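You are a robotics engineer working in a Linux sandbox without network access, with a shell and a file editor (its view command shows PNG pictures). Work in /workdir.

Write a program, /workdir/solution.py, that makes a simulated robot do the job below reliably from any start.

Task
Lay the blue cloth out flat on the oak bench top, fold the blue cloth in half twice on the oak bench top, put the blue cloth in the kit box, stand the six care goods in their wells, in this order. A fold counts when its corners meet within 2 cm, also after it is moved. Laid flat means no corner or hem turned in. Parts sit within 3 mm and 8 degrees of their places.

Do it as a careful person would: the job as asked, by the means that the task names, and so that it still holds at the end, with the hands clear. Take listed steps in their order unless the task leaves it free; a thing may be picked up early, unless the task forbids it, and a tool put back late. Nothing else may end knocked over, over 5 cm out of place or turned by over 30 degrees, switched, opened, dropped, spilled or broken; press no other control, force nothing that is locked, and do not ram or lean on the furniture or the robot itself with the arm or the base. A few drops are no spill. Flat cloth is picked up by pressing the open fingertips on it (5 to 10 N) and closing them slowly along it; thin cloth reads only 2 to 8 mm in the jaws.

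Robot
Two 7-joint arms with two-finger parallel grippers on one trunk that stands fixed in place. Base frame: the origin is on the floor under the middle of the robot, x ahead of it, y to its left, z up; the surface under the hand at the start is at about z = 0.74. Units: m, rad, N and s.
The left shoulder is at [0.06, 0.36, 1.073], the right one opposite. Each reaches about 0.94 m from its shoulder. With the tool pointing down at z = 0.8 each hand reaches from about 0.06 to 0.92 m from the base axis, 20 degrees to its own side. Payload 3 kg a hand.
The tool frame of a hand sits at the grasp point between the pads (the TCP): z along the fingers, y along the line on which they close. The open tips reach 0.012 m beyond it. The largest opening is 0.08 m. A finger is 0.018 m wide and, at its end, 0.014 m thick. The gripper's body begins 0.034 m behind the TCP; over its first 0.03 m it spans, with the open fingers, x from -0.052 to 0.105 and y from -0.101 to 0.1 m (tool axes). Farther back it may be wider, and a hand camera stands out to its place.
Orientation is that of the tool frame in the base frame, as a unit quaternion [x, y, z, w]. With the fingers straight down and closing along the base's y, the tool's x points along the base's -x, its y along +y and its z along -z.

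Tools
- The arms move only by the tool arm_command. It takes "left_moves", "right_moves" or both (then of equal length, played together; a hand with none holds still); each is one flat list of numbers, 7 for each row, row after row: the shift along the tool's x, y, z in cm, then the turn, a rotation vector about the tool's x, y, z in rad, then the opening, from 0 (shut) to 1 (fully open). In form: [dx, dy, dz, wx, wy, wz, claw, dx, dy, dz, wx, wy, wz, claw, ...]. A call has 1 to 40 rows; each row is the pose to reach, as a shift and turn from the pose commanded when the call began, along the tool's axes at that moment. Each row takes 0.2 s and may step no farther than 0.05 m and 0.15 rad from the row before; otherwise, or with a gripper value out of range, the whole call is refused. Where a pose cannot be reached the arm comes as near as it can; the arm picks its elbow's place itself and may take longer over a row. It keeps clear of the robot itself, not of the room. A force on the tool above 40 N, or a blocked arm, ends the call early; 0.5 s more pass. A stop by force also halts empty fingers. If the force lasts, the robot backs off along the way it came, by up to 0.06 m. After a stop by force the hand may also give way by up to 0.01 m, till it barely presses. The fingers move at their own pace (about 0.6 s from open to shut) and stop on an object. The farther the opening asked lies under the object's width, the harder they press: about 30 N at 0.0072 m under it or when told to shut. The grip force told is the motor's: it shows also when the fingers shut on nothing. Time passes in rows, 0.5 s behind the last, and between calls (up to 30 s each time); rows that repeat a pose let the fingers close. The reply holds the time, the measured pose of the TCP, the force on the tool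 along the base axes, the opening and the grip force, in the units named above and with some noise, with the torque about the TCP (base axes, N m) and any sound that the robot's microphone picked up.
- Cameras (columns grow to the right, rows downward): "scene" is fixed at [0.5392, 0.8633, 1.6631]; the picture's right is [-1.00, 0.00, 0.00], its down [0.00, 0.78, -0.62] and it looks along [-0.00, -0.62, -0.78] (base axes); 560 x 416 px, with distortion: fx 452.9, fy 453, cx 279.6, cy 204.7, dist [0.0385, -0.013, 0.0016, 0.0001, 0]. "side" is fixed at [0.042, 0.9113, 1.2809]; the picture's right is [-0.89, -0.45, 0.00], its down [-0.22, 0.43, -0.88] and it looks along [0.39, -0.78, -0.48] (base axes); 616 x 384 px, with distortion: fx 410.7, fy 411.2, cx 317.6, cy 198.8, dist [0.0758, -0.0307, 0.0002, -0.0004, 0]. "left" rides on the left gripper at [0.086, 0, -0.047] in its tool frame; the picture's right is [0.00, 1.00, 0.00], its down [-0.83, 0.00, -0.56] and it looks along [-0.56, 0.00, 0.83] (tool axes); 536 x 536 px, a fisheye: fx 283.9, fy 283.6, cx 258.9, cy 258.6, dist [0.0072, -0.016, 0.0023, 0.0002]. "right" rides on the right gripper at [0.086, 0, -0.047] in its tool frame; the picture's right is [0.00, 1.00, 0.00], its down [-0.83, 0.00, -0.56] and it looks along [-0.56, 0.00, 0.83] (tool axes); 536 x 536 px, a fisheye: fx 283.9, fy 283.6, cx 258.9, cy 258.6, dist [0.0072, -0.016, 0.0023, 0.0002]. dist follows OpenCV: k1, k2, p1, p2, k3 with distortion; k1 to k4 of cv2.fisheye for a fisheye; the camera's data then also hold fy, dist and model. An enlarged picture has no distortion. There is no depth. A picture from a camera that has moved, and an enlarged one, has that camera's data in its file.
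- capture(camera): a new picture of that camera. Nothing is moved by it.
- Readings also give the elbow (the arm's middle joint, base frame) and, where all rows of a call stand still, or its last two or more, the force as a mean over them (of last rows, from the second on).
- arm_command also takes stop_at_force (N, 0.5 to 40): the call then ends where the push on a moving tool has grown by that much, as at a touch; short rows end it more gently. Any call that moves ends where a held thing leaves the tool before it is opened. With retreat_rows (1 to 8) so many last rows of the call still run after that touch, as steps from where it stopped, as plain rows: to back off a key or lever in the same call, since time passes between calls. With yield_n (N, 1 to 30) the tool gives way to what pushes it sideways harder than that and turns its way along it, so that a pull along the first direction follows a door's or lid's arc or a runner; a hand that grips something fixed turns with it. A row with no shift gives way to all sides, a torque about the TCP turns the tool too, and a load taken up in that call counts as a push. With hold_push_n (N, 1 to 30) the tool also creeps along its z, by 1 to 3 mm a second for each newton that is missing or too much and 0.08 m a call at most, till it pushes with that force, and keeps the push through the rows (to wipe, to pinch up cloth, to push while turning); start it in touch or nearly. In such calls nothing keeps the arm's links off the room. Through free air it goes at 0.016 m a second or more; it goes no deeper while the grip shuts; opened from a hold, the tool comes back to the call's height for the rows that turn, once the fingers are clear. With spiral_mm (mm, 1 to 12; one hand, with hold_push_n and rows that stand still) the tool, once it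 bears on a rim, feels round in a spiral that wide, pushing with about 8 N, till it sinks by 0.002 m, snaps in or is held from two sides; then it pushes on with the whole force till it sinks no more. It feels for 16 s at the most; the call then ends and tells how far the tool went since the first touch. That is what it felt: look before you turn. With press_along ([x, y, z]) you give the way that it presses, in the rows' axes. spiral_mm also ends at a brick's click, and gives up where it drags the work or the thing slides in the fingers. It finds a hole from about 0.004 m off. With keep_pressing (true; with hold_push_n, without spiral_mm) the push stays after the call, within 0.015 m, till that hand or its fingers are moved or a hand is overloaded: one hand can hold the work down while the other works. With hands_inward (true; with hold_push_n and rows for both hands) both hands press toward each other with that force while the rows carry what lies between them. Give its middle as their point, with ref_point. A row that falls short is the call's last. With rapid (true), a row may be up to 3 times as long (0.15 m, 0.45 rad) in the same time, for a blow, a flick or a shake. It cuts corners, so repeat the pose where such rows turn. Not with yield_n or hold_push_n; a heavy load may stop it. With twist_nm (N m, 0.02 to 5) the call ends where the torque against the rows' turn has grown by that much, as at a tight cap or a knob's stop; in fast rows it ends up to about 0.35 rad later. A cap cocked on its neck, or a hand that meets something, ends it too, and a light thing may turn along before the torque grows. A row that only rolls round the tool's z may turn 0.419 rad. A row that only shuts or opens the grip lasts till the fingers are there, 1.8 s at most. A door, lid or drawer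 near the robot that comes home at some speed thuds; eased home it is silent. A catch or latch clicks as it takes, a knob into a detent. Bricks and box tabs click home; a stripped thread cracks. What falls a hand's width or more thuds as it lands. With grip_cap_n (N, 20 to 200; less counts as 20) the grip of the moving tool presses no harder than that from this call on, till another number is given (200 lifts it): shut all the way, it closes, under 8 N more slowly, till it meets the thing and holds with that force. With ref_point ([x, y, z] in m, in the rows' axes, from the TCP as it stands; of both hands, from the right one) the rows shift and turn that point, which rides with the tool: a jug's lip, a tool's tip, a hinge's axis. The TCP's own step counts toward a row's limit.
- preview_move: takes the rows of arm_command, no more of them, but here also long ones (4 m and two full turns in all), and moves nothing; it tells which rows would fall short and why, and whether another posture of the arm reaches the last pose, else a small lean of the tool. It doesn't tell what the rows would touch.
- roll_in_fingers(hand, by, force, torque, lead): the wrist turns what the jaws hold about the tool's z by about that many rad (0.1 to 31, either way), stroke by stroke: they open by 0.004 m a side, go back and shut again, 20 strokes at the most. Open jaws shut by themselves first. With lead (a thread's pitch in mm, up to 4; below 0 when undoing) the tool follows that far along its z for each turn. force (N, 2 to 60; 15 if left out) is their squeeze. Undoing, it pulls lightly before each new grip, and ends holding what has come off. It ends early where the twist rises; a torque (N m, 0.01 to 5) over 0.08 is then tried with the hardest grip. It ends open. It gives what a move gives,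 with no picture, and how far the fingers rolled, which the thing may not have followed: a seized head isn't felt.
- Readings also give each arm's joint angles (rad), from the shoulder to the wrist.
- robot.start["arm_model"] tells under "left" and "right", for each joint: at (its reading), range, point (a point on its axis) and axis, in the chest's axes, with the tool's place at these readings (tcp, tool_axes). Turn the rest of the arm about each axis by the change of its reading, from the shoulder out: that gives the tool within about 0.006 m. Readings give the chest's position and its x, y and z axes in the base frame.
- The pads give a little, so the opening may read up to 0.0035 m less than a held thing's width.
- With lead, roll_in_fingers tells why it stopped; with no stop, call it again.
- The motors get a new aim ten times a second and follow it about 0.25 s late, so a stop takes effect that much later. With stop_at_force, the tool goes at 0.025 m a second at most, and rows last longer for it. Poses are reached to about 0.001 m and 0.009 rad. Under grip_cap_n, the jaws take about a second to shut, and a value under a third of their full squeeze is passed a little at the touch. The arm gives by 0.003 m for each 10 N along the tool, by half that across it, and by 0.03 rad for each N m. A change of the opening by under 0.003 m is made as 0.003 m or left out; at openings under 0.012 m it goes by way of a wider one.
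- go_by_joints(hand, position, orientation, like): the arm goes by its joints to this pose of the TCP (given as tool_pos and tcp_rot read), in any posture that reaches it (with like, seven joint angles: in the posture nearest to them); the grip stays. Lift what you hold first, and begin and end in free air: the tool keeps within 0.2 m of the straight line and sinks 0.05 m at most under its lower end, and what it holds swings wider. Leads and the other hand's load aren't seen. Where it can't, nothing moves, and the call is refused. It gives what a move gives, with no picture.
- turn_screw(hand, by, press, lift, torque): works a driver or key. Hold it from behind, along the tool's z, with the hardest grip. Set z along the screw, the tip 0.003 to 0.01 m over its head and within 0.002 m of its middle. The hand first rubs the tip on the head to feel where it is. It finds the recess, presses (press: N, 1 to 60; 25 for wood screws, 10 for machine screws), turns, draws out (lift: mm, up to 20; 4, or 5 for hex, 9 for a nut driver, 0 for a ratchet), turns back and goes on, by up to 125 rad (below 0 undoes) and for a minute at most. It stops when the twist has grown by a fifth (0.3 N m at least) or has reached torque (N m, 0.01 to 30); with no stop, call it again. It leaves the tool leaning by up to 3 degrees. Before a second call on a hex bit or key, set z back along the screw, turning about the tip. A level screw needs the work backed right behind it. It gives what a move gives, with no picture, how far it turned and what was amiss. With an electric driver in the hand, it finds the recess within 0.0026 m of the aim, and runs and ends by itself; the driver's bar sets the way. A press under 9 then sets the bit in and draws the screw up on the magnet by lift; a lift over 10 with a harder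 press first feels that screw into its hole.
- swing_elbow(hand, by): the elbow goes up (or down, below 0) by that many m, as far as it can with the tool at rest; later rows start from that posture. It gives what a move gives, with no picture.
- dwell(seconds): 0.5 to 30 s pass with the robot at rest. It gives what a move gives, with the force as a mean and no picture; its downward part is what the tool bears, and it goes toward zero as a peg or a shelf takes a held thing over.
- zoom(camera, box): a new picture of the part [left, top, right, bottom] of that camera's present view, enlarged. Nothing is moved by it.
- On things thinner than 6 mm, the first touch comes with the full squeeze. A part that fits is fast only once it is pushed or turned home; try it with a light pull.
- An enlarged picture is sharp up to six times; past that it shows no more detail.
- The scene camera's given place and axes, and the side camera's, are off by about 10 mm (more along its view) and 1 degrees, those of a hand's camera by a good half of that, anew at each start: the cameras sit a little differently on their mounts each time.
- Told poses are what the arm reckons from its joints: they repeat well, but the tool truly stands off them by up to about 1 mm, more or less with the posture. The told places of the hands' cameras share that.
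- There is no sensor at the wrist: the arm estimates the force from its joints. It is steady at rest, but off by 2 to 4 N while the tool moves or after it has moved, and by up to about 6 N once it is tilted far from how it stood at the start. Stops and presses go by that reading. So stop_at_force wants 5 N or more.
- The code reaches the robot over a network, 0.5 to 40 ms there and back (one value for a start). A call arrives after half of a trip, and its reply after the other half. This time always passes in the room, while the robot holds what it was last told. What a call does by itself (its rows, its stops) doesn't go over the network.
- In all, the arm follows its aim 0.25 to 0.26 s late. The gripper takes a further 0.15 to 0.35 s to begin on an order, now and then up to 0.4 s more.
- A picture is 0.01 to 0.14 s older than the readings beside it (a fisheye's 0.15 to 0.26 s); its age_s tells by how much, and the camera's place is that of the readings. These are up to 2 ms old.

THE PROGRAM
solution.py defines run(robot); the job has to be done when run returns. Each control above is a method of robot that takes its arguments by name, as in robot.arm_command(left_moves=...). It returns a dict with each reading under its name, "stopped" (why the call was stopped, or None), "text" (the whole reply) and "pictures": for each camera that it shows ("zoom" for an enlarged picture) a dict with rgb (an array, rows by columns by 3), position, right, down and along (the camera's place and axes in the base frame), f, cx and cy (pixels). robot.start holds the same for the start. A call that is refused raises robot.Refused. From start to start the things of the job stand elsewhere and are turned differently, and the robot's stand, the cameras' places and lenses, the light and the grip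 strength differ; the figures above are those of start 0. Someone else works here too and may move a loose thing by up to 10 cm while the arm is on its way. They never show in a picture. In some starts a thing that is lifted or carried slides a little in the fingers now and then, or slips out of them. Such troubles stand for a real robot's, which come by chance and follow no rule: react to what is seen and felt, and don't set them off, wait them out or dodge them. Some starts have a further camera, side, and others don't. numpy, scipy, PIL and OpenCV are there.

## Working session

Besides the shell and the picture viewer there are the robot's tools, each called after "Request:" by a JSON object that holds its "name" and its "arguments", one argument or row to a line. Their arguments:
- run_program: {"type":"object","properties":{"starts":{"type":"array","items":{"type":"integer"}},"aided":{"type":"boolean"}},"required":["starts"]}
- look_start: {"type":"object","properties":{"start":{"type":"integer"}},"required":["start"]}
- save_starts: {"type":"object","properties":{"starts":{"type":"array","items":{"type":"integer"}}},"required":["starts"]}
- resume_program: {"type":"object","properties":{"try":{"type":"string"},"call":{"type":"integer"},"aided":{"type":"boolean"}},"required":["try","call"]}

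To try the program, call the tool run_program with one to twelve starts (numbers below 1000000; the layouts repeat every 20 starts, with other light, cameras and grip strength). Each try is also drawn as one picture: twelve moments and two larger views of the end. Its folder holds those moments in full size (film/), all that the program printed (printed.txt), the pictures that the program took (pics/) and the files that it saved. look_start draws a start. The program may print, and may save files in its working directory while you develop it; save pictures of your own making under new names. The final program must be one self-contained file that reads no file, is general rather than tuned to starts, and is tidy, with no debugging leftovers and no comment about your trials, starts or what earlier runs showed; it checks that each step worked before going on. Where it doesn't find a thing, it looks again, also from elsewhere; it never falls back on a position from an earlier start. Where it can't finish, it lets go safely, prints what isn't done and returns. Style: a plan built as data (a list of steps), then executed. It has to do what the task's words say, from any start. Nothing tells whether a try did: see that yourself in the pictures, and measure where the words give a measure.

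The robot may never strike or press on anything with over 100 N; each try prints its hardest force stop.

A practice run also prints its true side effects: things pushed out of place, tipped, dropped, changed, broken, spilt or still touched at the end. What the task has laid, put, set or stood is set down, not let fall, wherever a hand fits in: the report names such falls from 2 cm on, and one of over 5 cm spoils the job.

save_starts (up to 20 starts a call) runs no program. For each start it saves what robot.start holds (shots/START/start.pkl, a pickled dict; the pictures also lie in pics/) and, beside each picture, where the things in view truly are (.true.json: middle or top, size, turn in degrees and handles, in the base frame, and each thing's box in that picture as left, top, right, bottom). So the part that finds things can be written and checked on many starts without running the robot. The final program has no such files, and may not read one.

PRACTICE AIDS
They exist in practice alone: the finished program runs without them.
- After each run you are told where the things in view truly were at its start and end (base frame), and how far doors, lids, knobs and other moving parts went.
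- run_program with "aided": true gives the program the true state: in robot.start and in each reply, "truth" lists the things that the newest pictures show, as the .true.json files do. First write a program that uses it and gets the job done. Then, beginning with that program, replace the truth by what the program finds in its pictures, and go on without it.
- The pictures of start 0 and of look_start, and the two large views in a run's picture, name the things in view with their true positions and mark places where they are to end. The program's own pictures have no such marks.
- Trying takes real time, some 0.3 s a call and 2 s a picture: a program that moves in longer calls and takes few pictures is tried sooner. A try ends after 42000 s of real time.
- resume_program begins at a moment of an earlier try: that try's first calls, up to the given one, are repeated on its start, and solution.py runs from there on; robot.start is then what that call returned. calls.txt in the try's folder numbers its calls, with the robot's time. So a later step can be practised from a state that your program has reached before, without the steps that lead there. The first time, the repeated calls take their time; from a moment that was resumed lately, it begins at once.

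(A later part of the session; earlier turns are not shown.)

Request:
{"name": "run_program", "arguments": {
  "starts": [60,61,62,63,64,65,66,68,69,70,72,77],
  "aided": true
}}

```text
start 60: the program ran to its end; ended at 839 s after 357 calls; force stops 0; side effects: none; picture: runs/053_start60/film.png
truly, at the start (base frame, m): blue cloth middle [0.616, 0.327, 0.76], its own corners [[0.531, 0.369, 0.746], [0.606, 0.312, 0.741], [0.586, 0.267, 0.743], [0.659, 0.414, 0.741]], 24% lying open; oak bench top top [0.69, -0.04, 0.74], turned -90.0 degrees; kit box top [0.6, -0.218, 0.744], turned -90.0 degrees; teal wash bottle middle [0.465, -0.134, 0.775], turned -50.0 degrees; yellow wax stick middle [0.522, -0.01, 0.768], turned 143.0 degrees; pink polish jar middle [0.406, -0.254, 0.761], turned -122.0 degrees; red dusting brush middle [0.379, -0.425, 0.768], turned 6.0 degrees; green silk reel middle [0.481, -0.507, 0.763], turned 149.0 degrees; purple pearl vial middle [0.374, -0.196, 0.765], turned 101.0 degrees; navy kit box middle [0.6, -0.27, 0.753], turned -90.0 degrees; purple seed bead jar middle [0.975, 0.28, 0.782], turned -81.0 degrees
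truly, at the end (base frame, m): blue cloth middle [0.511, 0.139, 0.747], its own corners [[0.558, 0.285, 0.75], [0.436, 0.215, 0.742], [0.416, -0.02, 0.741], [0.618, 0.065, 0.741]], 63% lying open; oak bench top top [0.69, -0.04, 0.74], turned -90.0 degrees; kit box top [0.6, -0.218, 0.744], turned -90.0 degrees; teal wash bottle middle [0.759, -0.379, 0.775], turned -79.0 degrees; yellow wax stick middle [0.609, -0.489, 0.768], turned 91.0 degrees; pink polish jar middle [0.406, -0.254, 0.761], turned -122.0 degrees; red dusting brush middle [0.379, -0.425, 0.768], turned 6.0 degrees; green silk reel middle [0.481, -0.507, 0.763], turned 149.0 degrees; purple pearl vial middle [0.374, -0.196, 0.765], turned 101.0 degrees; navy kit box middle [0.6, -0.27, 0.753], turned -90.0 degrees
while spreading the cloth: the cloth is not in the fingers
while spreading the cloth: the cloth is not in the fingers
while spreading the cloth: the cloth is not in the fingers

start 61: the program ran to its end; ended at 809 s after 360 calls; force stops 0; side effects: none; picture: runs/053_start61/film.png
truly, at the start (base frame, m): blue cloth middle [0.677, 0.165, 0.76], its own corners [[0.602, 0.235, 0.744], [0.647, 0.173, 0.743], [0.642, 0.098, 0.772], [0.762, 0.228, 0.741]], 25% lying open; oak bench top top [0.74, -0.14, 0.74], turned -90.0 degrees; kit box top [0.65, -0.318, 0.744], turned -90.0 degrees; teal wash bottle middle [0.498, -0.26, 0.775], turned -16.0 degrees; yellow wax stick middle [0.443, -0.365, 0.768], turned 30.0 degrees; pink polish jar middle [0.594, -0.109, 0.761], turned 7.0 degrees; red dusting brush middle [0.512, -0.447, 0.768], turned 33.0 degrees; green silk reel middle [0.418, -0.279, 0.763], turned 161.0 degrees; purple pearl vial middle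 [0.568, -0.182, 0.765], turned 167.0 degrees; navy kit box middle [0.65, -0.37, 0.753], turned -90.0 degrees; purple seed bead jar middle [1.025, 0.18, 0.782], turned -81.0 degrees; green seed bead jar middle [1.035, 0.27, 0.782], turned -90.0 degrees
truly, at the end (base frame, m): blue cloth middle [0.492, 0.076, 0.748], its own corners [[0.536, -0.07, 0.748], [0.488, 0.082, 0.741], [0.448, 0.14, 0.759], [0.546, 0.033, 0.743]], 37% lying open; oak bench top top [0.74, -0.14, 0.74], turned -90.0 degrees; kit box top [0.65, -0.318, 0.744], turned -90.0 degrees; teal wash bottle middle [0.498, -0.26, 0.775], turned -16.0 degrees; yellow wax stick middle [0.443, -0.365, 0.768], turned 30.0 degrees; pink polish jar middle [0.509, -0.56, 0.761], turned -43.0 degrees; red dusting brush middle [0.512, -0.447, 0.768], turned 33.0 degrees; green silk reel middle [0.418, -0.279, 0.763], turned 161.0 degrees; purple pearl vial middle [0.633, -0.591, 0.765], turned 118.0 degrees; navy kit box middle [0.65, -0.37, 0.753], turned -90.0 degrees
could not get the purple pearl vial out of the cloth's way: stopped on the way: stopped in row 8 (right hand): the held thing left the tool; the commanded pose is now the measured one
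could not bring the cloth's corners together: the corners do not meet

start 62: the program ran to its end; ended at 837 s after 346 calls; force stops 0; side effects: none; picture: runs/053_start62/film.png
truly, at the start (base frame, m): blue cloth middle [0.53, 0.279, 0.759], its own corners [[0.459, 0.334, 0.76], [0.521, 0.277, 0.74], [0.5, 0.222, 0.742], [0.576, 0.364, 0.741]], 26% lying open; oak bench top top [0.59, -0.09, 0.74], turned -90.0 degrees; kit box top [0.5, -0.268, 0.744], turned -90.0 degrees; teal wash bottle middle [0.283, -0.321, 0.775], turned 44.0 degrees; yellow wax stick middle [0.377, -0.058, 0.768], turned -34.0 degrees; pink polish jar middle [0.299, -0.205, 0.761], turned 108.0 degrees; red dusting brush middle [0.355, -0.404, 0.768], turned 11.0 degrees; green silk reel middle [0.36, -0.578, 0.763], turned 87.0 degrees; purple pearl vial middle [0.33, -0.513, 0.765], turned -81.0 degrees; navy kit box middle [0.5, -0.32, 0.753], turned -90.0 degrees; purple seed bead jar middle [0.875, 0.23, 0.782], turned -81.0 degrees; green seed bead jar middle [0.885, 0.32, 0.782], turned -90.0 degrees; orange seed bead jar middle [0.87, 0.41, 0.782], turned -99.0 degrees
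truly, at the end (base frame, m): blue cloth middle [0.483, 0.054, 0.749], its own corners [[0.519, -0.042, 0.742], [0.481, -0.045, 0.741], [0.632, 0.125, 0.749], [0.455, 0.187, 0.757]], 49% lying open; oak bench top top [0.59, -0.09, 0.74], turned -90.0 degrees; kit box top [0.5, -0.268, 0.744], turned -90.0 degrees; teal wash bottle middle [0.283, -0.321, 0.775], turned 44.0 degrees; yellow wax stick middle [0.5, -0.538, 0.768], turned -99.0 degrees; pink polish jar middle [0.299, -0.205, 0.761], turned 108.0 degrees; red dusting brush middle [0.355, -0.404, 0.768], turned 11.0 degrees; green silk reel middle [0.36, -0.578, 0.763], turned 87.0 degrees; purple pearl vial middle [0.33, -0.513, 0.765], turned -81.0 degrees; navy kit box middle [0.5, -0.32, 0.753], turned -90.0 degrees; orange seed bead jar middle [0.87, 0.41, 0.782], turned -99.0 degrees; green seed bead jar middle [0.885, 0.32, 0.782], turned -90.0 degrees; purple seed bead jar middle [0.875, 0.23, 0.782], turned -81.0 degrees

start 63: the program ran to its end; ended at 884 s after 392 calls; force stops 0; side effects: none; picture: runs/053_start63/film.png
truly, at the start (base frame, m): blue cloth middle [0.567, 0.358, 0.76], its own corners [[0.463, 0.354, 0.749], [0.539, 0.319, 0.743], [0.6, 0.264, 0.757], [0.611, 0.438, 0.741]], 25% lying open; oak bench top top [0.69, 0.01, 0.74], turned -90.0 degrees; kit box top [0.6, -0.168, 0.744], turned -90.0 degrees; teal wash bottle middle [0.383, -0.354, 0.775], turned 135.0 degrees; yellow wax stick middle [0.533, -0.441, 0.768], turned 7.0 degrees; pink polish jar middle [0.516, 0.053, 0.761], turned -88.0 degrees; red dusting brush middle [0.371, -0.238, 0.768], turned -4.0 degrees; green silk reel middle [0.455, -0.263, 0.763], turned 111.0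 degrees; purple pearl vial middle [0.404, -0.305, 0.765], turned -14.0 degrees; navy kit box middle [0.6, -0.22, 0.753], turned -90.0 degrees
truly, at the end (base frame, m): blue cloth middle [0.592, 0.098, 0.743], its own corners [[0.483, -0.059, 0.742], [0.698, 0.022, 0.741], [0.697, 0.264, 0.75], [0.435, 0.186, 0.751]], 86% lying open; oak bench top top [0.69, 0.01, 0.74], turned -90.0 degrees; kit box top [0.6, -0.168, 0.744], turned -90.0 degrees; teal wash bottle middle [0.383, -0.354, 0.775], turned 135.0 degrees; yellow wax stick middle [0.533, -0.441, 0.768], turned 7.0 degrees; pink polish jar middle [0.652, -0.439, 0.761], turned -137.0 degrees; red dusting brush middle [0.371, -0.238, 0.768], turned -4.0 degrees; green silk reel middle [0.455, -0.263, 0.763], turned 111.0 degrees; purple pearl vial middle [0.404, -0.305, 0.765], turned -14.0 degrees; navy kit box middle [0.6, -0.22, 0.753], turned -90.0 degrees
while spreading the cloth: stopped on the way: stopped in row 2 (left hand): the arm was blocked (arm near the other arm); the commanded pose is now the measured one
while spreading the cloth: the cloth is not in the fingers
while spreading the cloth: the cloth is not in the fingers

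start 64: the program ran to its end; ended at 704 s after 281 calls; force stops 1, the hardest at 40 N; side effects: none; picture: runs/053_start64/film.png
truly, at the start (base frame, m): blue cloth middle [0.604, 0.157, 0.759], its own corners [[0.535, 0.229, 0.755], [0.58, 0.163, 0.741], [0.575, 0.091, 0.745], [0.69, 0.21, 0.741]], 29% lying open; oak bench top top [0.74, -0.09, 0.74], turned -90.0 degrees; kit box top [0.65, -0.268, 0.744], turned -90.0 degrees; teal wash bottle middle [0.471, -0.191, 0.775], turned -63.0 degrees; yellow wax stick middle [0.48, -0.312, 0.768], turned 83.0 degrees; pink polish jar middle [0.446, -0.111, 0.761], turned -118.0 degrees; red dusting brush middle [0.457, -0.486, 0.768], turned 1.0 degrees; green silk reel middle [0.467, -0.379, 0.763], turned -96.0 degrees; purple pearl vial middle [0.526, -0.042, 0.765], turned 79.0 degrees; navy kit box middle [0.65, -0.32, 0.753], turned -90.0 degrees
truly, at the end (base frame, m): blue cloth middle [0.643, 0.126, 0.744], its own corners [[0.7, 0.327, 0.749], [0.517, 0.145, 0.747], [0.664, -0.077, 0.741], [0.576, 0.108, 0.741]], 50% lying open; oak bench top top [0.74, -0.09, 0.74], turned -90.0 degrees; kit box top [0.65, -0.268, 0.744], turned -90.0 degrees; teal wash bottle middle [0.471, -0.191, 0.775], turned -63.0 degrees; yellow wax stick middle [0.48, -0.312, 0.768], turned 83.0 degrees; pink polish jar middle [0.591, -0.541, 0.761], turned -101.0 degrees; red dusting brush middle [0.457, -0.486, 0.768], turned 1.0 degrees; green silk reel middle [0.467, -0.379, 0.763], turned -96.0 degrees; purple pearl vial middle [0.709, -0.551, 0.765], turned 29.0 degrees; navy kit box middle [0.65, -0.32, 0.753], turned -90.0 degrees
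while spreading the cloth: the cloth is not in the fingers

start 65: the program ran to its end; ended at 1224 s after 801 calls; force stops 1, the hardest at 40 N; side effects: none; picture: runs/053_start65/film.png
truly, at the start (base frame, m): blue cloth middle [0.547, 0.423, 0.757], its own corners [[0.471, 0.487, 0.746], [0.535, 0.417, 0.74], [0.527, 0.293, 0.741], [0.634, 0.503, 0.741]], 32% lying open; oak bench top top [0.64, 0.06, 0.74], turned -90.0 degrees; kit box top [0.55, -0.118, 0.744], turned -90.0 degrees; teal wash bottle middle [0.33, -0.331, 0.775], turned 81.0 degrees; yellow wax stick middle [0.417, -0.362, 0.768], turned 157.0 degrees; pink polish jar middle [0.388, -0.159, 0.761], turned -132.0 degrees; red dusting brush middle [0.49, -0.429, 0.768], turned 26.0 degrees; green silk reel middle [0.33, -0.229, 0.763], turned 24.0 degrees; purple pearl vial middle [0.412, 0.035, 0.765], turned -66.0 degrees; navy kit box middle [0.55, -0.17, 0.753], turned -90.0 degrees; purple seed bead jar middle [0.925, 0.38, 0.782], turned -81.0 degrees
truly, at the end (base frame, m): blue cloth middle [0.532, 0.559, 0.758], its own corners [[0.47, 0.634, 0.759], [0.461, 0.489, 0.748], [0.576, 0.495, 0.741], [0.581, 0.577, 0.742]], 24% lying open; oak bench top top [0.64, 0.06, 0.74], turned -90.0 degrees; kit box top [0.538, -0.133, 0.744], turned -91.0 degrees; teal wash bottle middle [0.6, -0.254, 0.779], turned -21.0 degrees; yellow wax stick middle [0.542, -0.253, 0.772], turned 22.0 degrees; pink polish jar middle [0.478, -0.252, 0.765], turned -113.0 degrees; red dusting brush middle [0.6, -0.305, 0.772], turned -108.0 degrees; green silk reel middle [0.542, -0.305, 0.767], turned -41.0 degrees; purple pearl vial middle [0.478, -0.303, 0.769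], turned 54.0 degrees; navy kit box middle [0.537, -0.185, 0.753], turned -91.0 degrees; purple seed bead jar middle [0.925, 0.38, 0.782], turned -81.0 degrees
could not stand the pink polish jar in its well: the pink polish jar is not in the fingers
could not stand the pink polish jar in its well: the pink polish jar did not go into its well
could not stand the pink polish jar in its well: stopped on the way: stopped in row 3 (right hand): the held thing left the tool; the commanded pose is now the measured one
could not stand the pink polish jar in its well: the pink polish jar did not go into its well
could not stand the pink polish jar in its well: the pink polish jar did not go into its well
could not stand the green silk reel in its well: the green silk reel did not go into its well
could not stand the purple pearl vial in its well: stopped on the way: stopped in row 5 (right hand): the held thing left the tool; the commanded pose is now the measured one
could not stand the purple pearl vial in its well: the purple pearl vial did not go into its well
could not stand the red dusting brush in its well: the fingers do not fit round the red dusting brush
could not have every good in its well: not every good stands in its well
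could not stand the pink polish jar in its well: the pink polish jar is not in the fingers

start 66: the program ran to its end; ended at 855 s after 370 calls; force stops 2, the hardest at 40 N; side effects: none; picture: runs/053_start66/film.png
truly, at the start (base frame, m): blue cloth middle [0.456, 0.239, 0.761], its own corners [[0.374, 0.268, 0.753], [0.447, 0.235, 0.741], [0.422, 0.182, 0.741], [0.501, 0.337, 0.741]], 24% lying open; oak bench top top [0.59, -0.09, 0.74], turned -90.0 degrees; kit box top [0.5, -0.268, 0.744], turned -90.0 degrees; teal wash bottle middle [0.408, -0.503, 0.775], turned -80.0 degrees; yellow wax stick middle [0.364, -0.231, 0.768], turned 68.0 degrees; pink polish jar middle [0.374, -0.119, 0.761], turned 7.0 degrees; red dusting brush middle [0.303, -0.413, 0.768], turned -24.0 degrees; green silk reel middle [0.36, -0.288, 0.763], turned 93.0 degrees; purple pearl vial middle [0.29, -0.493, 0.765], turned -11.0 degrees; navy kit box middle [0.5, -0.32, 0.753], turned -90.0 degrees; purple seed bead jar middle [0.875, 0.23, 0.782], turned -81.0 degrees; green seed bead jar middle [0.885, 0.32, 0.782], turned -90.0 degrees
truly, at the end (base frame, m): blue cloth middle [0.506, 0.068, 0.745], its own corners [[0.586, 0.13, 0.745], [0.576, 0.122, 0.744], [0.571, 0.14, 0.741], [0.561, 0.147, 0.742]], 26% lying open; oak bench top top [0.59, -0.09, 0.74], turned -90.0 degrees; kit box top [0.5, -0.268, 0.744], turned -90.0 degrees; teal wash bottle middle [0.408, -0.503, 0.775], turned -80.0 degrees; yellow wax stick middle [0.364, -0.231, 0.768], turned 68.0 degrees; pink polish jar middle [0.519, -0.537, 0.761], turned -23.0 degrees; red dusting brush middle [0.303, -0.413, 0.768], turned -24.0 degrees; green silk reel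 middle [0.36, -0.288, 0.763], turned 93.0 degrees; purple pearl vial middle [0.29, -0.493, 0.765], turned -11.0 degrees; navy kit box middle [0.5, -0.32, 0.753], turned -90.0 degrees; orange seed bead jar middle [0.87, 0.41, 0.782], turned -99.0 degrees; green seed bead jar middle [0.885, 0.32, 0.782], turned -90.0 degrees; purple seed bead jar middle [0.875, 0.23, 0.782], turned -81.0 degrees
could not bring the cloth's corners together: the quarters do not lie on each other
could not bring the cloth's corners together: the quarters do not lie on each other
while spreading the cloth: the cloth is not in the fingers
could not bring the cloth's corners together: the cloth is not in the fingers

start 68: the program ran to its end; ended at 862 s after 373 calls; force stops 1, the hardest at 40 N; side effects: none; picture: runs/053_start68/film.png
truly, at the start (base frame, m): blue cloth middle [0.451, 0.436, 0.758], its own corners [[0.351, 0.44, 0.751], [0.434, 0.422, 0.741], [0.473, 0.364, 0.755], [0.446, 0.542, 0.741]], 29% lying open; oak bench top top [0.54, 0.06, 0.74], turned -90.0 degrees; kit box top [0.45, -0.118, 0.744], turned -90.0 degrees; teal wash bottle middle [0.269, 0.069, 0.775], turned 47.0 degrees; yellow wax stick middle [0.306, -0.005, 0.768], turned -146.0 degrees; pink polish jar middle [0.29, -0.191, 0.761], turned 88.0 degrees; red dusting brush middle [0.396, -0.369, 0.768], turned 3.0 degrees; green silk reel middle [0.315, -0.313, 0.763], turned 177.0 degrees; purple pearl vial middle [0.255, -0.276, 0.765], turned 146.0 degrees; navy kit box middle [0.45, -0.17, 0.753], turned -90.0 degrees
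truly, at the end (base frame, m): blue cloth middle [0.493, 0.18, 0.747], its own corners [[0.582, 0.337, 0.747], [0.469, 0.245, 0.744], [0.425, 0.067, 0.75], [0.586, 0.093, 0.741]], 57% lying open; oak bench top top [0.54, 0.06, 0.74], turned -90.0 degrees; kit box top [0.45, -0.118, 0.744], turned -90.0 degrees; teal wash bottle middle [0.619, -0.271, 0.775], turned -8.0 degrees; yellow wax stick middle [0.508, -0.391, 0.768], turned 109.0 degrees; pink polish jar middle [0.29, -0.191, 0.761], turned 88.0 degrees; red dusting brush middle [0.396, -0.369, 0.768], turned 3.0 degrees; green silk reel middle [0.315, -0.313, 0.763], turned 177.0 degrees; purple pearl vial middle [0.255, -0.276, 0.765], turned 146.0 degrees; navy kit box middle [0.45, -0.17, 0.753], turned -90.0 degrees; purple seed bead jar middle [0.825, 0.38, 0.782], turned -81.0 degrees; green seed bead jar middle [0.835, 0.47, 0.782], turned -90.0 degrees; orange seed bead jar middle [0.82, 0.56, 0.782], turned -99.0 degrees
while spreading the cloth: the cloth is not in the fingers

start 69: the program ran to its end; ended at 900 s after 408 calls; force stops 0; side effects: none; picture: runs/053_start69/film.png
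truly, at the start (base frame, m): blue cloth middle [0.584, 0.232, 0.756], its own corners [[0.508, 0.314, 0.753], [0.561, 0.233, 0.741], [0.592, 0.089, 0.741], [0.651, 0.296, 0.741]], 31% lying open; oak bench top top [0.64, -0.09, 0.74], turned -90.0 degrees; kit box top [0.55, -0.268, 0.744], turned -90.0 degrees; teal wash bottle middle [0.352, -0.225, 0.775], turned 7.0 degrees; yellow wax stick middle [0.411, -0.225, 0.768], turned 156.0 degrees; pink polish jar middle [0.434, -0.123, 0.761], turned 100.0 degrees; red dusting brush middle [0.387, -0.48, 0.768], turned -18.0 degrees; green silk reel middle [0.317, -0.292, 0.763], turned 80.0 degrees; purple pearl vial middle [0.385, -0.341, 0.765], turned 173.0 degrees; navy kit box middle [0.55, -0.32, 0.753], turned -90.0 degrees
truly, at the end (base frame, m): blue cloth middle [0.463, 0.087, 0.744], its own corners [[0.47, 0.246, 0.741], [0.532, 0.188, 0.741], [0.527, -0.068, 0.742], [0.522, -0.028, 0.745]], 52% lying open; oak bench top top [0.64, -0.09, 0.74], turned -90.0 degrees; kit box top [0.55, -0.268, 0.744], turned -90.0 degrees; teal wash bottle middle [0.352, -0.225, 0.775], turned 7.0 degrees; yellow wax stick middle [0.411, -0.225, 0.768], turned 156.0 degrees; pink polish jar middle [0.491, -0.54, 0.761], turned 57.0 degrees; red dusting brush middle [0.387, -0.48, 0.768], turned -18.0 degrees; green silk reel middle [0.317, -0.292, 0.763], turned 80.0 degrees; purple pearl vial middle [0.385, -0.341, 0.765], turned 173.0 degrees; navy kit box middle [0.55, -0.32, 0.753], turned -90.0 degrees; orange seed bead jar middle [0.92, 0.41, 0.782], turned -99.0 degrees; green seed bead jar middle [0.935, 0.32, 0.782], turned -90.0 degrees
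while spreading the cloth: the cloth is not in the fingers
while spreading the cloth: the left hand fell short
could not bring the cloth's corners together: the quarters do not lie on each other
while spreading the cloth: the left hand fell short
while spreading the cloth: the cloth is not in the fingers
while spreading the cloth: the cloth is not in the fingers
could not fold the cloth in half again: the cloth is not in the fingers

start 70: the program ran to its end; ended at 899 s after 400 calls; force stops 1, the hardest at 48 N; side effects: none; picture: runs/053_start70/film.png
truly, at the start (base frame, m): blue cloth middle [0.641, 0.133, 0.757], its own corners [[0.541, 0.146, 0.747], [0.625, 0.119, 0.741], [0.672, 0.08, 0.757], [0.672, 0.227, 0.741]], 29% lying open; oak bench top top [0.74, -0.14, 0.74], turned -90.0 degrees; kit box top [0.65, -0.318, 0.744], turned -90.0 degrees; teal wash bottle middle [0.438, -0.357, 0.775], turned -147.0 degrees; yellow wax stick middle [0.558, -0.622, 0.768], turned -147.0 degrees; pink polish jar middle [0.459, -0.272, 0.761], turned 156.0 degrees; red dusting brush middle [0.603, -0.543, 0.768], turned -23.0 degrees; green silk reel middle [0.499, -0.128, 0.763], turned 114.0 degrees; purple pearl vial middle [0.517, -0.513, 0.765], turned -130.0 degrees; navy kit box middle [0.65, -0.37, 0.753], turned -90.0 degrees
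truly, at the end (base frame, m): blue cloth middle [0.618, 0.045, 0.743], its own corners [[0.484, -0.106, 0.744], [0.499, 0.17, 0.741], [0.746, 0.202, 0.745], [0.721, -0.05, 0.744]], 87% lying open; oak bench top top [0.74, -0.14, 0.74], turned -90.0 degrees; kit box top [0.65, -0.318, 0.744], turned -90.0 degrees; teal wash bottle middle [0.438, -0.357, 0.775], turned -147.0 degrees; yellow wax stick middle [0.558, -0.622, 0.768], turned -147.0 degrees; pink polish jar middle [0.459, -0.272, 0.761], turned 156.0 degrees; red dusting brush middle [0.603, -0.543, 0.768], turned -23.0 degrees; green silk reel middle [0.697, -0.587, 0.763], turned 66.0 degrees; purple pearl vial middle [0.517, -0.513, 0.765], turned -130.0 degrees; navy kit box middle [0.65, -0.37, 0.753], turned -90.0 degrees
while spreading the cloth: the cloth is not in the fingers
could not bring the cloth's corners together: the quarters do not lie on each other

start 72: the program ran to its end; ended at 850 s after 382 calls; force stops 1, the hardest at 40 N; side effects: none; picture: runs/053_start72/film.png
truly, at the start (base frame, m): blue cloth middle [0.696, 0.382, 0.759], its own corners [[0.611, 0.443, 0.751], [0.672, 0.391, 0.741], [0.667, 0.324, 0.753], [0.773, 0.479, 0.741]], 32% lying open; oak bench top top [0.79, 0.01, 0.74], turned -90.0 degrees; kit box top [0.7, -0.168, 0.744], turned -90.0 degrees; teal wash bottle middle [0.643, 0.089, 0.775], turned 47.0 degrees; yellow wax stick middle [0.518, -0.219, 0.768], turned 27.0 degrees; pink polish jar middle [0.568, -0.428, 0.761], turned 144.0 degrees; red dusting brush middle [0.514, -0.387, 0.768], turned 4.0 degrees; green silk reel middle [0.552, -0.097, 0.763], turned 155.0 degrees; purple pearl vial middle [0.483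, -0.304, 0.765], turned -70.0 degrees; navy kit box middle [0.7, -0.22, 0.753], turned -90.0 degrees
truly, at the end (base frame, m): blue cloth middle [0.549, 0.119, 0.749], its own corners [[0.497, 0.032, 0.744], [0.665, 0.114, 0.741], [0.472, -0.01, 0.755], [0.491, 0.245, 0.743]], 44% lying open; oak bench top top [0.79, 0.01, 0.74], turned -90.0 degrees; kit box top [0.7, -0.168, 0.744], turned -90.0 degrees; teal wash bottle middle [0.799, -0.411, 0.775], turned -40.0 degrees; yellow wax stick middle [0.518, -0.219, 0.768], turned 27.0 degrees; pink polish jar middle [0.568, -0.428, 0.761], turned 144.0 degrees; red dusting brush middle [0.514, -0.387, 0.768], turned 4.0 degrees; green silk reel middle [0.71, -0.44, 0.763], turned 120.0 degrees; purple pearl vial middle [0.483, -0.304, 0.765], turned -70.0 degrees; navy kit box middle [0.7, -0.22, 0.753], turned -90.0 degrees
could not bring the cloth's corners together: the quarters do not lie on each other
could not bring the cloth's corners together: the quarters do not lie on each other

start 77: the program ran to its end; ended at 2835 s after 1359 calls; force stops 0; side effects: none; picture: runs/053_start77/film.png
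truly, at the start (base frame, m): blue cloth middle [0.541, 0.432, 0.757], its own corners [[0.441, 0.451, 0.766], [0.514, 0.42, 0.742], [0.547, 0.33, 0.755], [0.595, 0.526, 0.741]], 27% lying open; oak bench top top [0.64, 0.06, 0.74], turned -90.0 degrees; kit box top [0.55, -0.118, 0.744], turned -90.0 degrees; teal wash bottle middle [0.382, -0.184, 0.775], turned -36.0 degrees; yellow wax stick middle [0.518, -0.381, 0.768], turned 64.0 degrees; pink polish jar middle [0.429, 0.098, 0.761], turned 82.0 degrees; red dusting brush middle [0.475, -0.379, 0.768], turned -8.0 degrees; green silk reel middle [0.386, -0.44, 0.763], turned -28.0 degrees; purple pearl vial middle [0.439, -0.375, 0.765], turned 109.0 degrees; navy kit box middle [0.55, -0.17, 0.753], turned -90.0 degrees
truly, at the end (base frame, m): blue cloth middle [0.548, 0.535, 0.76], its own corners [[0.491, 0.591, 0.741], [0.577, 0.449, 0.744], [0.539, 0.484, 0.741], [0.573, 0.587, 0.741]], 26% lying open; oak bench top top [0.64, 0.06, 0.74], turned -90.0 degrees; kit box top [0.664, -0.089, 0.744], turned -96.0 degrees; teal wash bottle middle [0.715, -0.215, 0.779], turned 124.0 degrees; yellow wax stick middle [0.657, -0.209, 0.772], turned 45.0 degrees; pink polish jar middle [0.477, -0.226, 0.759], turned 23.0 degrees; red dusting brush middle [0.709, -0.267, 0.772], turned 144.0 degrees; green silk reel middle [0.651, -0.261, 0.767], turned 140.0 degrees; purple pearl vial middle [0.587, -0.253, 0.769], turned 156.0 degrees; navy kit box middle [0.658, -0.14, 0.753], turned -96.0 degrees; purple seed bead jar middle [0.925, 0.38, 0.782], turned -81.0 degrees
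d the pink polish jar in its well: the pink polish jar did not go into its well
could not stand the pink polish jar in its well: the pink polish jar did not go into its well
could not stand the pink polish jar in its well: the pink polish jar did not go into its well
could not stand the yellow wax stick in its well: there is no room round the well of the yellow wax stick
could not stand the yellow wax stick in its well: there is no room round the well of the yellow wax stick
could not stand the yellow wax stick in its well: there is no room round the well of the yellow wax stick
could not stand the yellow wax stick in its well: there is no room round the well of the yellow wax stick
could not stand the yellow wax stick in its well: there is no room round the well of the yellow wax stick
could not have every good in its well: not every good stands in its well
could not stand the pink polish jar in its well: the pink polish jar did not go into its well
could not stand the pink polish jar in its well: the pink polish jar did not go into its well
could not stand the pink polish jar in its well: the pink polish jar did not go into its well
could not stand the pink polish jar in its well: the pink polish jar did not go into its well
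could not stand the pink polish jar in its well: the pink polish jar did not go into its well
could not have every good in its well: not every good stands in its well
could not stand the pink polish jar in its well: the pink polish jar did not go into its well
could not stand the pink polish jar in its well: the pink polish jar did not go into its well
could not stand the pink polish jar in its well: the pink polish jar did not go into its well
could not stand the pink polish jar in its well: the pink polish jar did not go into its well
could not stand the pink polish jar in its well: the pink polish jar did not go into its well
could not have every good in its well: not every good stands in its well
could not stand the pink polish jar in its well: the pink polish jar did not go into its well
could not stand the pink polish jar in its well: the pink polish jar did not go into its well
could not stand the pink polish jar in its well: the pink polish jar did not go into its well
could not stand the pink polish jar in its well: the pink polish jar did not go into its well
could not stand the pink polish jar in its well: the pink polish jar did not go into its well
could not have every good in its well: not every good stands in its well
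```

```bash
cd /workdir; cat sumrun.sh; cat lg.sh; ./sumrun.sh 053 2>&1 | cut -c1-900 | head -70
```

```text
#!/bin/bash
# sumrun.sh RUN : cloth history per start
for d in runs/$1_start*; do f=$d/log.txt; echo "== ${d#*start} $(grep -h VARIANT $f | cut -c9-) real=$(grep -o 'real=[0-9]*' $f | tail -1 | cut -c6-)"; python3 - $f <<'PY'
import sys,re,numpy as np
o=[]
for l in open(sys.argv[1]):
    w=l.split()
    if l.startswith('SHAPE'):
        if w[1].isdigit(): o.append(w[3][1:4])
        else:
            c=np.array(eval(l[l.index('[['):])); D=np.linalg.norm(c[:,None]-c,axis=2)
            m=D.max() if w[1]!='f1' else np.sort(D,axis=1)[:,1].max()
            o.append(f"\n   {w[1]} {l[l.index('frame')+6:l.index('|')].strip()} GAP={m:.0f}")
    elif l.startswith(('SMOOTH','LAY ','TOW','TROUBLE')): o.append({'SM':'s','LA':'L','TO':'T','TR':'!'}[l[:2]]+('o' if w[1]=='True' else ''))
print('  ',' '.join(o))
PY
done
#!/bin/sh
# lg.sh RUN START : non-call lines of a log
grep -v '^#\|^left_\|^right_\|^left\|^righ' runs/$1_start$2/log.txt | sed 's/np.float64//g; s/Pose(.*yaw=(\(.\{5\}\).*lean_x=(\(.\{5\}\).*lean_y=(\(.\{5\}\).*gap[^)]*)/yaw \1 \2 \3/' | cut -c1-${3:-170}
== 60 turns=1 real=5363
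Traceback (most recent call last):
  File "<stdin>", line 10, in <module>
ValueError: substring not found
== 61 turns=1 real=5387
Traceback (most recent call last):
  File "<stdin>", line 10, in <module>
ValueError: substring not found
== 62 turns=1 real=5146
Traceback (most recent call last):
  File "<stdin>", line 10, in <module>
ValueError: substring not found
== 63 turns=3 real=5388
Traceback (most recent call last):
  File "<stdin>", line 10, in <module>
ValueError: substring not found
== 64 turns=3 real=5121
Traceback (most recent call last):
  File "<stdin>", line 10, in <module>
ValueError: substring not found
== 65 topple=3 real=4438
Traceback (most recent call last):
  File "<stdin>", line 10, in <module>
ValueError: substring not found
== 66 turns=1 real=5404
Traceback (most recent call last):
  File "<stdin>", line 10, in <module>
ValueError: substring not found
== 68 turns=1 real=5378
Traceback (most recent call last):
  File "<stdin>", line 10, in <module>
ValueError: substring not found
== 69 turns=3 real=5122
Traceback (most recent call last):
  File "<stdin>", line 10, in <module>
ValueError: substring not found
== 70 turns=3 real=5135
Traceback (most recent call last):
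  File "<stdin>", line 10, in <module>
ValueError: substring not found
== 72 turns=3 real=5383
Traceback (most recent call last):
  File "<stdin>", line 10, in <module>
ValueError: substring not found
== 77 topple=2 real=11046
Traceback (most recent call last):
  File "<stdin>", line 10, in <module>
ValueError: substring not found
```

```bash
cd /workdir; sed -i "s/        if w\[1\].isdigit(): o.append/        if w[1]=='end': continue\n        if w[1].isdigit(): o.append/" sumrun.sh; ./sumrun.sh 053 2>&1 | cut -c1-700
```

```text
== 60 turns=1 real=5363
   .24 T .22 L .36 L .36 L .66 L .77 L .78 L .81 L ! .77 L .81 L ! .77 L .84 s .88 s .82 L .80 L .85 L .80 s .77 To .37 L .69 L .67 L .86 s .75 L .82 L ! .78 L .86 s .82 L .46 L .64
== 61 turns=1 real=5387
   .24 L .47 L .45 L .61 L .70 L .70 L .71 L .84 s .76 L .77 L .82 s .76 L .85 s .83 s .92 s .96 
   f1 [144 291] miss 5 GAP=5 
   f2 [145 147] miss 6 GAP=9 
   turn [150 153] miss 15 GAP=25 
   turn [149 153] miss 12 GAP=18 
   turn [150 158] miss 17 GAP=30 
   turn [148 156] miss 14 GAP=19 
   turn [149 158] miss 17 GAP=30 .26 L .29 L .31 L .37 L .37
== 62 turns=1 real=5146
   .24 L .77 L .90 s .90 s .89 s .87 L .90 s .87 L .95 s .81 s .87 L .93 s .87 L .91 s .73 L .85 s .84 s .91 s .72 L .84 s .80 s .86 L .82 s .69 To .39 L .46 L .69 L .46 L .64 L .69 L .69 To .29 L .50 L .49
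== 63 turns=3 real=5388
   .23 L .46 L .38 L .49 L ! .47 L ! .42 To .19 L .52 L .61 L .65 L .50 L .73 L .92 s .84 s .90 s .85 L .86 s .79 L .85 s .81 s .90 s .81 L .88 s .81 L .85 s .84 s .91 s .82 L .86 s .81 s .91 s .84 L ! .82 s .77 L .85 s .79 L .85
== 64 turns=3 real=5121
   .29 L .60 L .28 L .36 L .35 L .39 To .18 L .21 L .36 L .37 L .35 L .39 L ! .38 To .25 L .24 L .31 L .28 L .38 L .58 L .48
== 65 topple=3 real=4438
   .31
== 66 turns=1 real=5404
   .23 L .60 L .80 L .85 s .85 s .93 s .94 
   f1 [144 288] miss 7 GAP=6 
   f2 [148 151] miss 10 GAP=29 
   turn [148 208] miss 44 GAP=88 .28 L .33 L .50 L .87 s .91 s .95 
   f1 [142 288] miss 7 GAP=7 
   f2 [146 155] miss 14 GAP=28 
   turn [151 182] miss 46 GAP=98 .25 L .30 L .57 L .29 T .25 L ! .25 L .34 L .67 L .73 L .93 s .93 s .95 
   f1 [143 293] miss 9 GAP=10 
   f2 [149 151] miss 10 GAP=29 .25
== 68 turns=1 real=5378
   .29 T .27 L .66 L .72 L .88 L .89 s .72 L .88 L .89 L .84 L .84 L .89 s .71 L .93 s .86 s .94 s .85 L .89 s .84 s .92 L .87 s .85 To .32 L .41 L .65 L .68 L .63 L .44 L ! .42 To .27 L .59
== 69 turns=3 real=5122
   .29 L .36 L .76 L ! .72 L ! .72 L .89 s .97 s .97 
   f1 [145 291] miss 5 GAP=7 
   f2 [149 149] miss 6 GAP=18 
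   turn [170 234] miss 63 GAP=146 .33 L .63 L .90 s .65 L ! .65 L ! .71 L ! .68 L .92 s .77 L .91 s .89 s .96 s .91 s .95 L .79 L .85 s .82 s .90 s .85 L .83 s .92 s .94 
   f1 [146 291] miss 8 GAP=9 .44 L .46 L .51 L .50 L .51
== 70 turns=3 real=5135
   .28 L .43 L .78 L .76 L .77 L .78 L ! .77 L .87 s .84 s .90 s .90 s .97 
   f1 [145 290] miss 6 GAP=4 
   f2 [149 155] miss 10 GAP=30 
   turn [170 196] miss 52 GAP=103 .29 L .37 L .57 L .81 L .88 L .88 s .88 s .90 s .87 L .91 s .86 s .96 s .87 L .86 s .87 s .96 s .87 L .89 s .83 s .91 s .83 L .82 s .80 s .89
== 72 turns=3 real=5383
   .32 T .31 L .85 s .88 s .86 L .82 s .94 s .94 s .98 s .95 L .89 s .89 s .01 
   f1 [145 295] miss 6 GAP=4 
   f2 [148 157] miss 10 GAP=27 
   turn [152 177] miss 37 GAP=77 .25 L .47 L .95 s .96 s .99 
   f1 [146 295] miss 5 GAP=6 
   f2 [159 160] miss 19 GAP=43 
   turn [158 216] miss 66 GAP=68 .30 L .45 L .35 L .61 T .30 L .29 L .29 L .39 L .40 L .44
== 77 topple=2 real=11046
   .26
```

```bash
cd /workdir; ls runs | sed 's/_start.*//' | uniq -c | tr '\n' ';' | tr -s ' '; echo; ./sumrun.sh 039 2>&1 | cut -c1-400
```

```text
 1 002; 4 003; 9 004; 8 005; 12 006; 8 007; 12 008; 1 009; 1 010; 12 011; 1 012; 1 013; 1 014; 1 015; 1 016; 1 017; 1 018; 1 019; 1 020; 1 021; 1 022; 1 023; 1 024; 1 025; 1 026; 1 027; 1 028; 1 029; 1 030; 1 031; 1 032; 1 033; 1 034; 1 035; 1 036; 12 037; 12 038; 12 039; 1 040; 1 041; 1 042; 1 043; 1 044; 1 045; 1 046; 1 047; 1 048; 1 049; 1 050; 12 051; 1 052; 12 053;
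== 48 pair=1,force=20 real=5288
   .29 T .24 L .36 L .67 L .80 s .87 s .96 s .86 L .95 L .95 L .95 s .87 s .95 s .89 Lo .78 L .94 s .86 s .93 s .90 s .87 L .96 s .84 s .91 s .95 s .96 Lo .89 s
== 49 pair=1,force=9 real=2316
   .30 L .36 L .85 s .81 s .96 
   f1 [146 289] miss 5 GAP=6 
   f2 [144 146] miss 5 GAP=13 
   box [149 150] miss 7 GAP=11
== 50 pair=1,force=9 real=5554
   .28 L .40 L .80 L .77 L .97 s .97 s .98 
   f1 [144 291] miss 7 GAP=8 
   f2 [145 158] miss 13 GAP=33 .26 L ! .25 T .27 L .23 L .24 L .39 L .41 L
== 51 pair=1,force=20 real=393
   
== 52 pair=1,force=20 real=356
   
== 53 pair=0,force=20 real=4584
   .28 T .23 L .79 L .82 s .98 s .99 
   f1 [147 290] miss 6 GAP=6 
   f2 [150 151] miss 10 GAP=18 
   box [153 161] miss 16 GAP=23 .28 T .37 L .83 L .92 s .96 s .98 
   f1 [145 290] miss 3 GAP=5 
   f2 [150 151] miss 7 GAP=23 .26 L .41 L .59 L .87 s .82 s .94 s
== 54 pair=0,force=20 real=3148
   .3 L .65 L .62 L .78 L .83 L .84 s .81 s .88 L .88 s .94 s .97 
   f1 [145 291] miss 5 GAP=5 
   f2 [147 150] miss 9 GAP=18 
   box [150 150] miss 6 GAP=13
== 55 topple=1 real=4395
   
== 56 pair=1,force=9 real=4889
   .28 L .67 L .91 s .96 s .98 
   f1 [146 291] miss 5 GAP=8 
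   f2 [155 158] miss 14 GAP=26 .27 L .24 T .26 L .31 L .49 L .87 s .86 s .93 s .96 s .94 L ! .89 s .93 s .96 
   f1 [145 302] miss 22 GAP=30 
   f2 [144 159] miss 14 GAP=29 
   box [145 163] miss 12 GAP=29
== 57 pair=0,force=20 real=5042
   .26 T .29 L .43 L ! .45 L .62 L .77 L .68 L .78 L .78 L .77 L .78 L .81 s .59 T .46 T .40 L .51 L .59 L .58 L
== 58 pair=1,force=20 real=3986
   .28 T .26 L .61 L .68 L .88 s .91 s .98 
   f1 [144 290] miss 5 GAP=12 
   f2 [149 165] miss 12 GAP=31 .27 L .33 L .61 L .91 s .96 s .95 
   f1 [144 290] miss 8 GAP=7 
   f2 [149 164] miss 23 GAP=61 
   box [161 162] miss 24 GAP=46
== 59 topple=2 real=2649
   
```

```bash
cd /workdir; diff src_old/g_cloth.py src/g_cloth.py | grep -v "^[<>] *$" | head -330 | cut -c1-170
```

```text
42c42
<             self.shape = self.outline_in(self.arms.look_from(hand, above[hand], {other: self.aside(other)}))
---
>             self.shape = self.outline_in(self.arms.look_from(hand, {other: self.aside(other), hand: above[hand]}))
101c101
<         arms.move({h: [p] for h, p in poses.items()}, rest=5, hold_push_n=V['force'])
---
>         arms.move({h: [p] for h, p in poses.items()}, rest=5, hold_push_n=20)
103c103
<                    for h, p in poses.items()}, lead=2, rest=5, hold_push_n=V['force'])
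---
>                    for h, p in poses.items()}, lead=2, rest=5, hold_push_n=20)
112d111
<         log('hold',{h:self.arms.gap(h) for h in hands})
176,179d174
<             shape = self.cloth.see()
<             report(done,shape)
<             if len(self.strokes) >= 2 and shape.is_flat(0.011 + 0.0004 * done):
<                 return
180a176,178
>                 shape = self.cloth.see()
>                 if len(self.strokes) >= 2 and shape.is_flat(0.011 + 0.0004 * min(done, 15)):
>                     return
187d184
<                 log('TROUBLE',trouble)
200d196
<         log('LAY' if poses else 'TOW',over,self.stalls,[np.array(p[:4]) for p in (poses or {}).values()])
210c206,207
<         pairs = [(pair_merit(shape, a, b) - 0.9 * sum(norm(v.xy - xy) < 0.08 for v in (a, b) for xy in shunned), a, b)
---
>         dislike = 0.9 + 0.25 * max(self.stalls - 1, 0)
>         pairs = [(pair_merit(shape, a, b) - dislike * sum(norm(v.xy - xy) < 0.08 for v in (a, b) for xy in shunned), a, b)
212,213c209,210
<                  if norm(a.xy - b.xy) > 0.13 and abs(wrap(heading(a.xy - b.xy) - np.pi / 2)) < 1.45]
<         best = (max((pair[0] for pair in pairs), default=0) - 1.5 - len(shunned), None)
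---
>                  if norm(a.xy - b.xy) > 0.13 and abs(wrap(heading(a.xy - b.xy) - np.pi / 2)) < (1.62 if shunned else 1.45)]
>         best = (max((pair[0] for pair in pairs), default=0) - 1.5 - dislike * len(shunned), None)
254d250
<         log('stretched',round(arms.span(),3))
280d275
<         log('SMOOTH',[round(e.short*1000) for e in ends.values()],[np.array(p[:4]) for p in (poses or {}).values()])
285c280
<         self.cloth.press_and_slide({h: outward[h] * (slack / 2 + 0.003 + 1.5 * ends[h].short) for h in HANDS}, 0.0)
---
>         self.cloth.press_and_slide({h: outward[h] * min(slack / 2 + 0.003 + 1.5 * ends[h].short, 0.045) for h in HANDS}, 0.0)
295a291,303
> SCOOP_GAP = 0.034
> SCOOP_DEPTH = 0.022             # of the finger that stands on the pack, from the pack's edge
> TO_THE_RIGHT = np.array([0.0, -1.0])
> def scoop_spot(shape, facing):
>     """Where open fingers stand astride the pack's edge that faces this way, and that edge's own outward direction."""
>     a, b = sorted((corner.xy for corner in shape.corners), key=lambda xy: xy @ facing)[2:]
>     middle, way = (a + b) / 2, unit(wrap(heading(a - b) + np.pi / 2, heading(facing), np.pi))
>     edge = shape.points[np.abs(cross(shape.points - middle, way)) < 0.01]
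>     return middle + way * (((edge - middle) @ way).max() - SCOOP_DEPTH + SCOOP_GAP / 2), way
302,303c310,311
<     def hang_and_lay(self, poses, ridge, end, way, sweep, drop=0.0):
<         """Lifts the cloth by the ridge until both halves hang, and lays them down together, the fold leading."""
---
>     def hang_and_lay(self, poses, lifts, turn, end, way, sweep, height):
>         """Lifts the cloth by a fold until both halves hang, and lays them down together, the fold leading."""
305,307c313,314
<         turn = wrap(heading(way) + np.pi / 2 - ridge, 0, np.pi)
<         start = end - way * (sweep + 0.13)
<         arms.go(cloth.carry(poses, [(middle_of(poses), 0.17, 0), (start, 0.17, turn)]), step=0.025, rest=2)
---
>         start = end - way * sweep
>         arms.go(cloth.carry(poses, [*lifts, (start, 0.17, turn)]), step=0.025, rest=2)
309,310c316
<         hang(arms,poses,start,way)
<         arms.go(cloth.carry(poses, [(start, 0.16-drop, turn), (end - 0.13 * way, 0.105, turn),
---
>         arms.go(cloth.carry(poses, [(start, height, turn), (end - 0.13 * way, 0.105, turn),
312,316d317
<         if drop:
<             arms.set_gap(poses, 0.03)
<             arms.go({h: [within_reach(h, shifted(arms.pose(h), way * 0.03, 0.02))] for h in poses}, step=0.02)
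<         else: arms.set_gap(poses, 0.02)
<         cloth.rise(poses)
319c320,321
<         cloth, work = self.cloth, self.room.work
---
>         """Pinches the middle line near both hems and lays the halves down towards the robot."""
>         arms, cloth, work, way = self.arms, self.cloth, self.room.work, unit(np.pi)
322c324
<         line = line * np.sign(line[1]) * (1 - 0.044 / norm(line))
---
>         line = line * np.sign(line[1]) * (1 - PINCH_GAP / norm(line))
325,332c327,331
<         if V['pair']:
<             way, middle = unit(0.6), np.array([max(work[0], 0.60), work[1] + 0.02])
<             self.hang_and_lay(poses, heading(line), middle + 0.07 * way, way, 0.10, .01)
<         else:
<             middle = work
<             self.hang_and_lay(poses, heading(line), self.room.work - [0.085, 0], unit(np.pi), 0.13, .01)
<         shape = cloth.see(middle); report('f1',shape)
<         if not shape.is_oblong(CLOTH_SIDE / 2, CLOTH_SIDE, 0.012):
---
>         self.hang_and_lay(poses, [(centre, 0.17, 0)], np.pi / 2 - heading(line), work + 0.085 * way, way, 0.26, 0.15)
>         arms.set_gap(poses, 0.03)
>         arms.go({h: [within_reach(h, shifted(arms.pose(h), way * 0.03, 0.02))] for h in poses}, step=0.02)
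>         cloth.rise(poses)
>         if not cloth.see(work).is_oblong(CLOTH_SIDE / 2, CLOTH_SIDE, 0.012):
335c334,335
<     def fold_second(self):
---
>     def lay_pack(self, poses, lifts, turn, sweep):
>         """Lays what the left hand holds down beside the box, the fold towards it, and looks at it."""
336a337,346
>         end = np.array([bay[0], max(bay[1] + BAY_SIDE / 2 + 0.08, 0.0)])
>         self.hang_and_lay(poses, lifts, turn, end, TO_THE_RIGHT, sweep, 0.16)
>         self.arms.set_gap(poses, 0.02)
>         cloth.rise(poses)
>         if not cloth.see(end - 0.06 * TO_THE_RIGHT).is_oblong(CLOTH_SIDE / 2, CLOTH_SIDE / 2, 0.022):
>             raise Trouble("the quarters do not lie on each other")
>     def fold_second(self):
>         """Gathers both plies at the middle of the oblong and lays its halves down together."""
>         cloth = self.cloth
338,347c348,349
<         ridge = wrap(heading(min(lines, key=norm)), 0.6, np.pi)
<         if V['pair']:
<             options = (cloth.pinch_pair([(centre + SIDE[h] * half * unit(ridge), ridge, FULL_GAP) for h in HANDS])[1]
<                        for half in (0.053, 0.056, 0.059))
<             poses = next(filter(None, options), None)
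<             way, end, sweep = unit(0.6 - np.pi / 2), self.room.work + [0.06, -0.10], 0.10
<         else:
<             poses = cloth.pinch_one("left", centre, ridge, FULL_GAP)
<             way, end, sweep = unit(-np.pi / 2), np.array([bay[0], max(bay[1] + BAY_SIDE / 2 + 0.08, 0.0)]), 0.16
<         log('FOLD2',V,[np.array(p) for p in (poses or {}).values()])
---
>         ridge = wrap(heading(min(lines, key=norm)), 0, np.pi)
>         poses = cloth.pinch_one("left", centre, ridge, FULL_GAP)
349,352c351,369
<         self.hang_and_lay(poses, ridge, end, way, sweep)
<         shape = cloth.see(end - 0.06 * way); report('f2',shape)
<         if not shape.is_oblong(CLOTH_SIDE / 2, CLOTH_SIDE / 2, 0.012):
<             raise Trouble("the quarters do not lie on each other")
---
>         self.lay_pack(poses, [(centre, 0.17, 0)], -ridge, 0.29)
>     def scoop(self, hand, pose, way):
>         poses = {hand: shifted(pose, (0, 0), 0.004)}
>         self.cloth.pinch(poses, {hand: -way * SCOOP_GAP / 2}, force=6)
>         return poses
>     def neaten(self, turns=5):
>         """Hangs the pack by its fold and lays it down the other way up, until its plies are in line."""
>         cloth = self.cloth
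>         for done in range(turns):
>             xy, way = scoop_spot(cloth.shape, TO_THE_RIGHT)
>             pose = cloth.pinch_one("left", xy, heading(way) + np.pi / 2, SCOOP_GAP)["left"]
>             yaw = wrap(pose.yaw + np.pi + heading(TO_THE_RIGHT) - heading(way), middle_yaw("left", xy))
>             self.lay_pack(self.scoop("left", pose, way), [(xy - 0.05 * way, 0.10, 0), (xy - 0.10 * way, 0.17, 0)],
>                           yaw - pose.yaw, 0.26)
>             if cloth.shape.is_oblong(CLOTH_SIDE / 2, CLOTH_SIDE / 2, 0.006 + 0.0004 * done):
>                 return
>         raise Trouble("the corners do not meet")
354c371
<     def stow(self, deep=0.022, gap=0.034):
---
>     def stow(self):
357d373
<         shape = cloth.shape
360,363c376
<         a, b = sorted((corner.xy for corner in shape.corners), key=lambda xy: xy @ into)[2:]
<         way = unit(wrap(heading(a - b) + np.pi / 2, heading(into), np.pi))
<         edge = shape.points[np.abs(cross(shape.points - (a + b) / 2, way)) < 0.01]
<         xy = (a + b) / 2 + way * (((edge - (a + b) / 2) @ way).max() - deep + gap / 2)
---
>         xy, way = scoop_spot(cloth.shape, into)
369c382
<                    for cost, pose in cloth.pinch_poses("right", xy, heading(way) + np.pi / 2, gap)]
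---
>                    for cost, pose in cloth.pinch_poses("right", xy, heading(way) + np.pi / 2, SCOOP_GAP)]
372,374c385
<         pose = min(options, key=lambda option: option[1] - 50 * min(option[0], 0.015))[2]
<         poses = {"right": shifted(pose, (0, 0), 0.004)}
<         cloth.pinch(poses, {"right": -way * gap / 2}, force=6)
---
>         poses = self.scoop("right", min(options, key=lambda option: option[1] - 50 * min(option[0], 0.015))[2], way)
377a389
>         room.look_at_box()
380c392
<     def check_stowed(self):
---
>     def check_stowed(self, within=0.012):
382,383c394
<         room.look_at_box()
<         shape = self.cloth.see(room.bay); report('box',shape)
---
>         shape = self.cloth.see(room.bay)
386c397
<         if not shape.is_oblong(CLOTH_SIDE / 2, CLOTH_SIDE / 2, 0.014):
---
>         if not shape.is_oblong(CLOTH_SIDE / 2, CLOTH_SIDE / 2, within):
```

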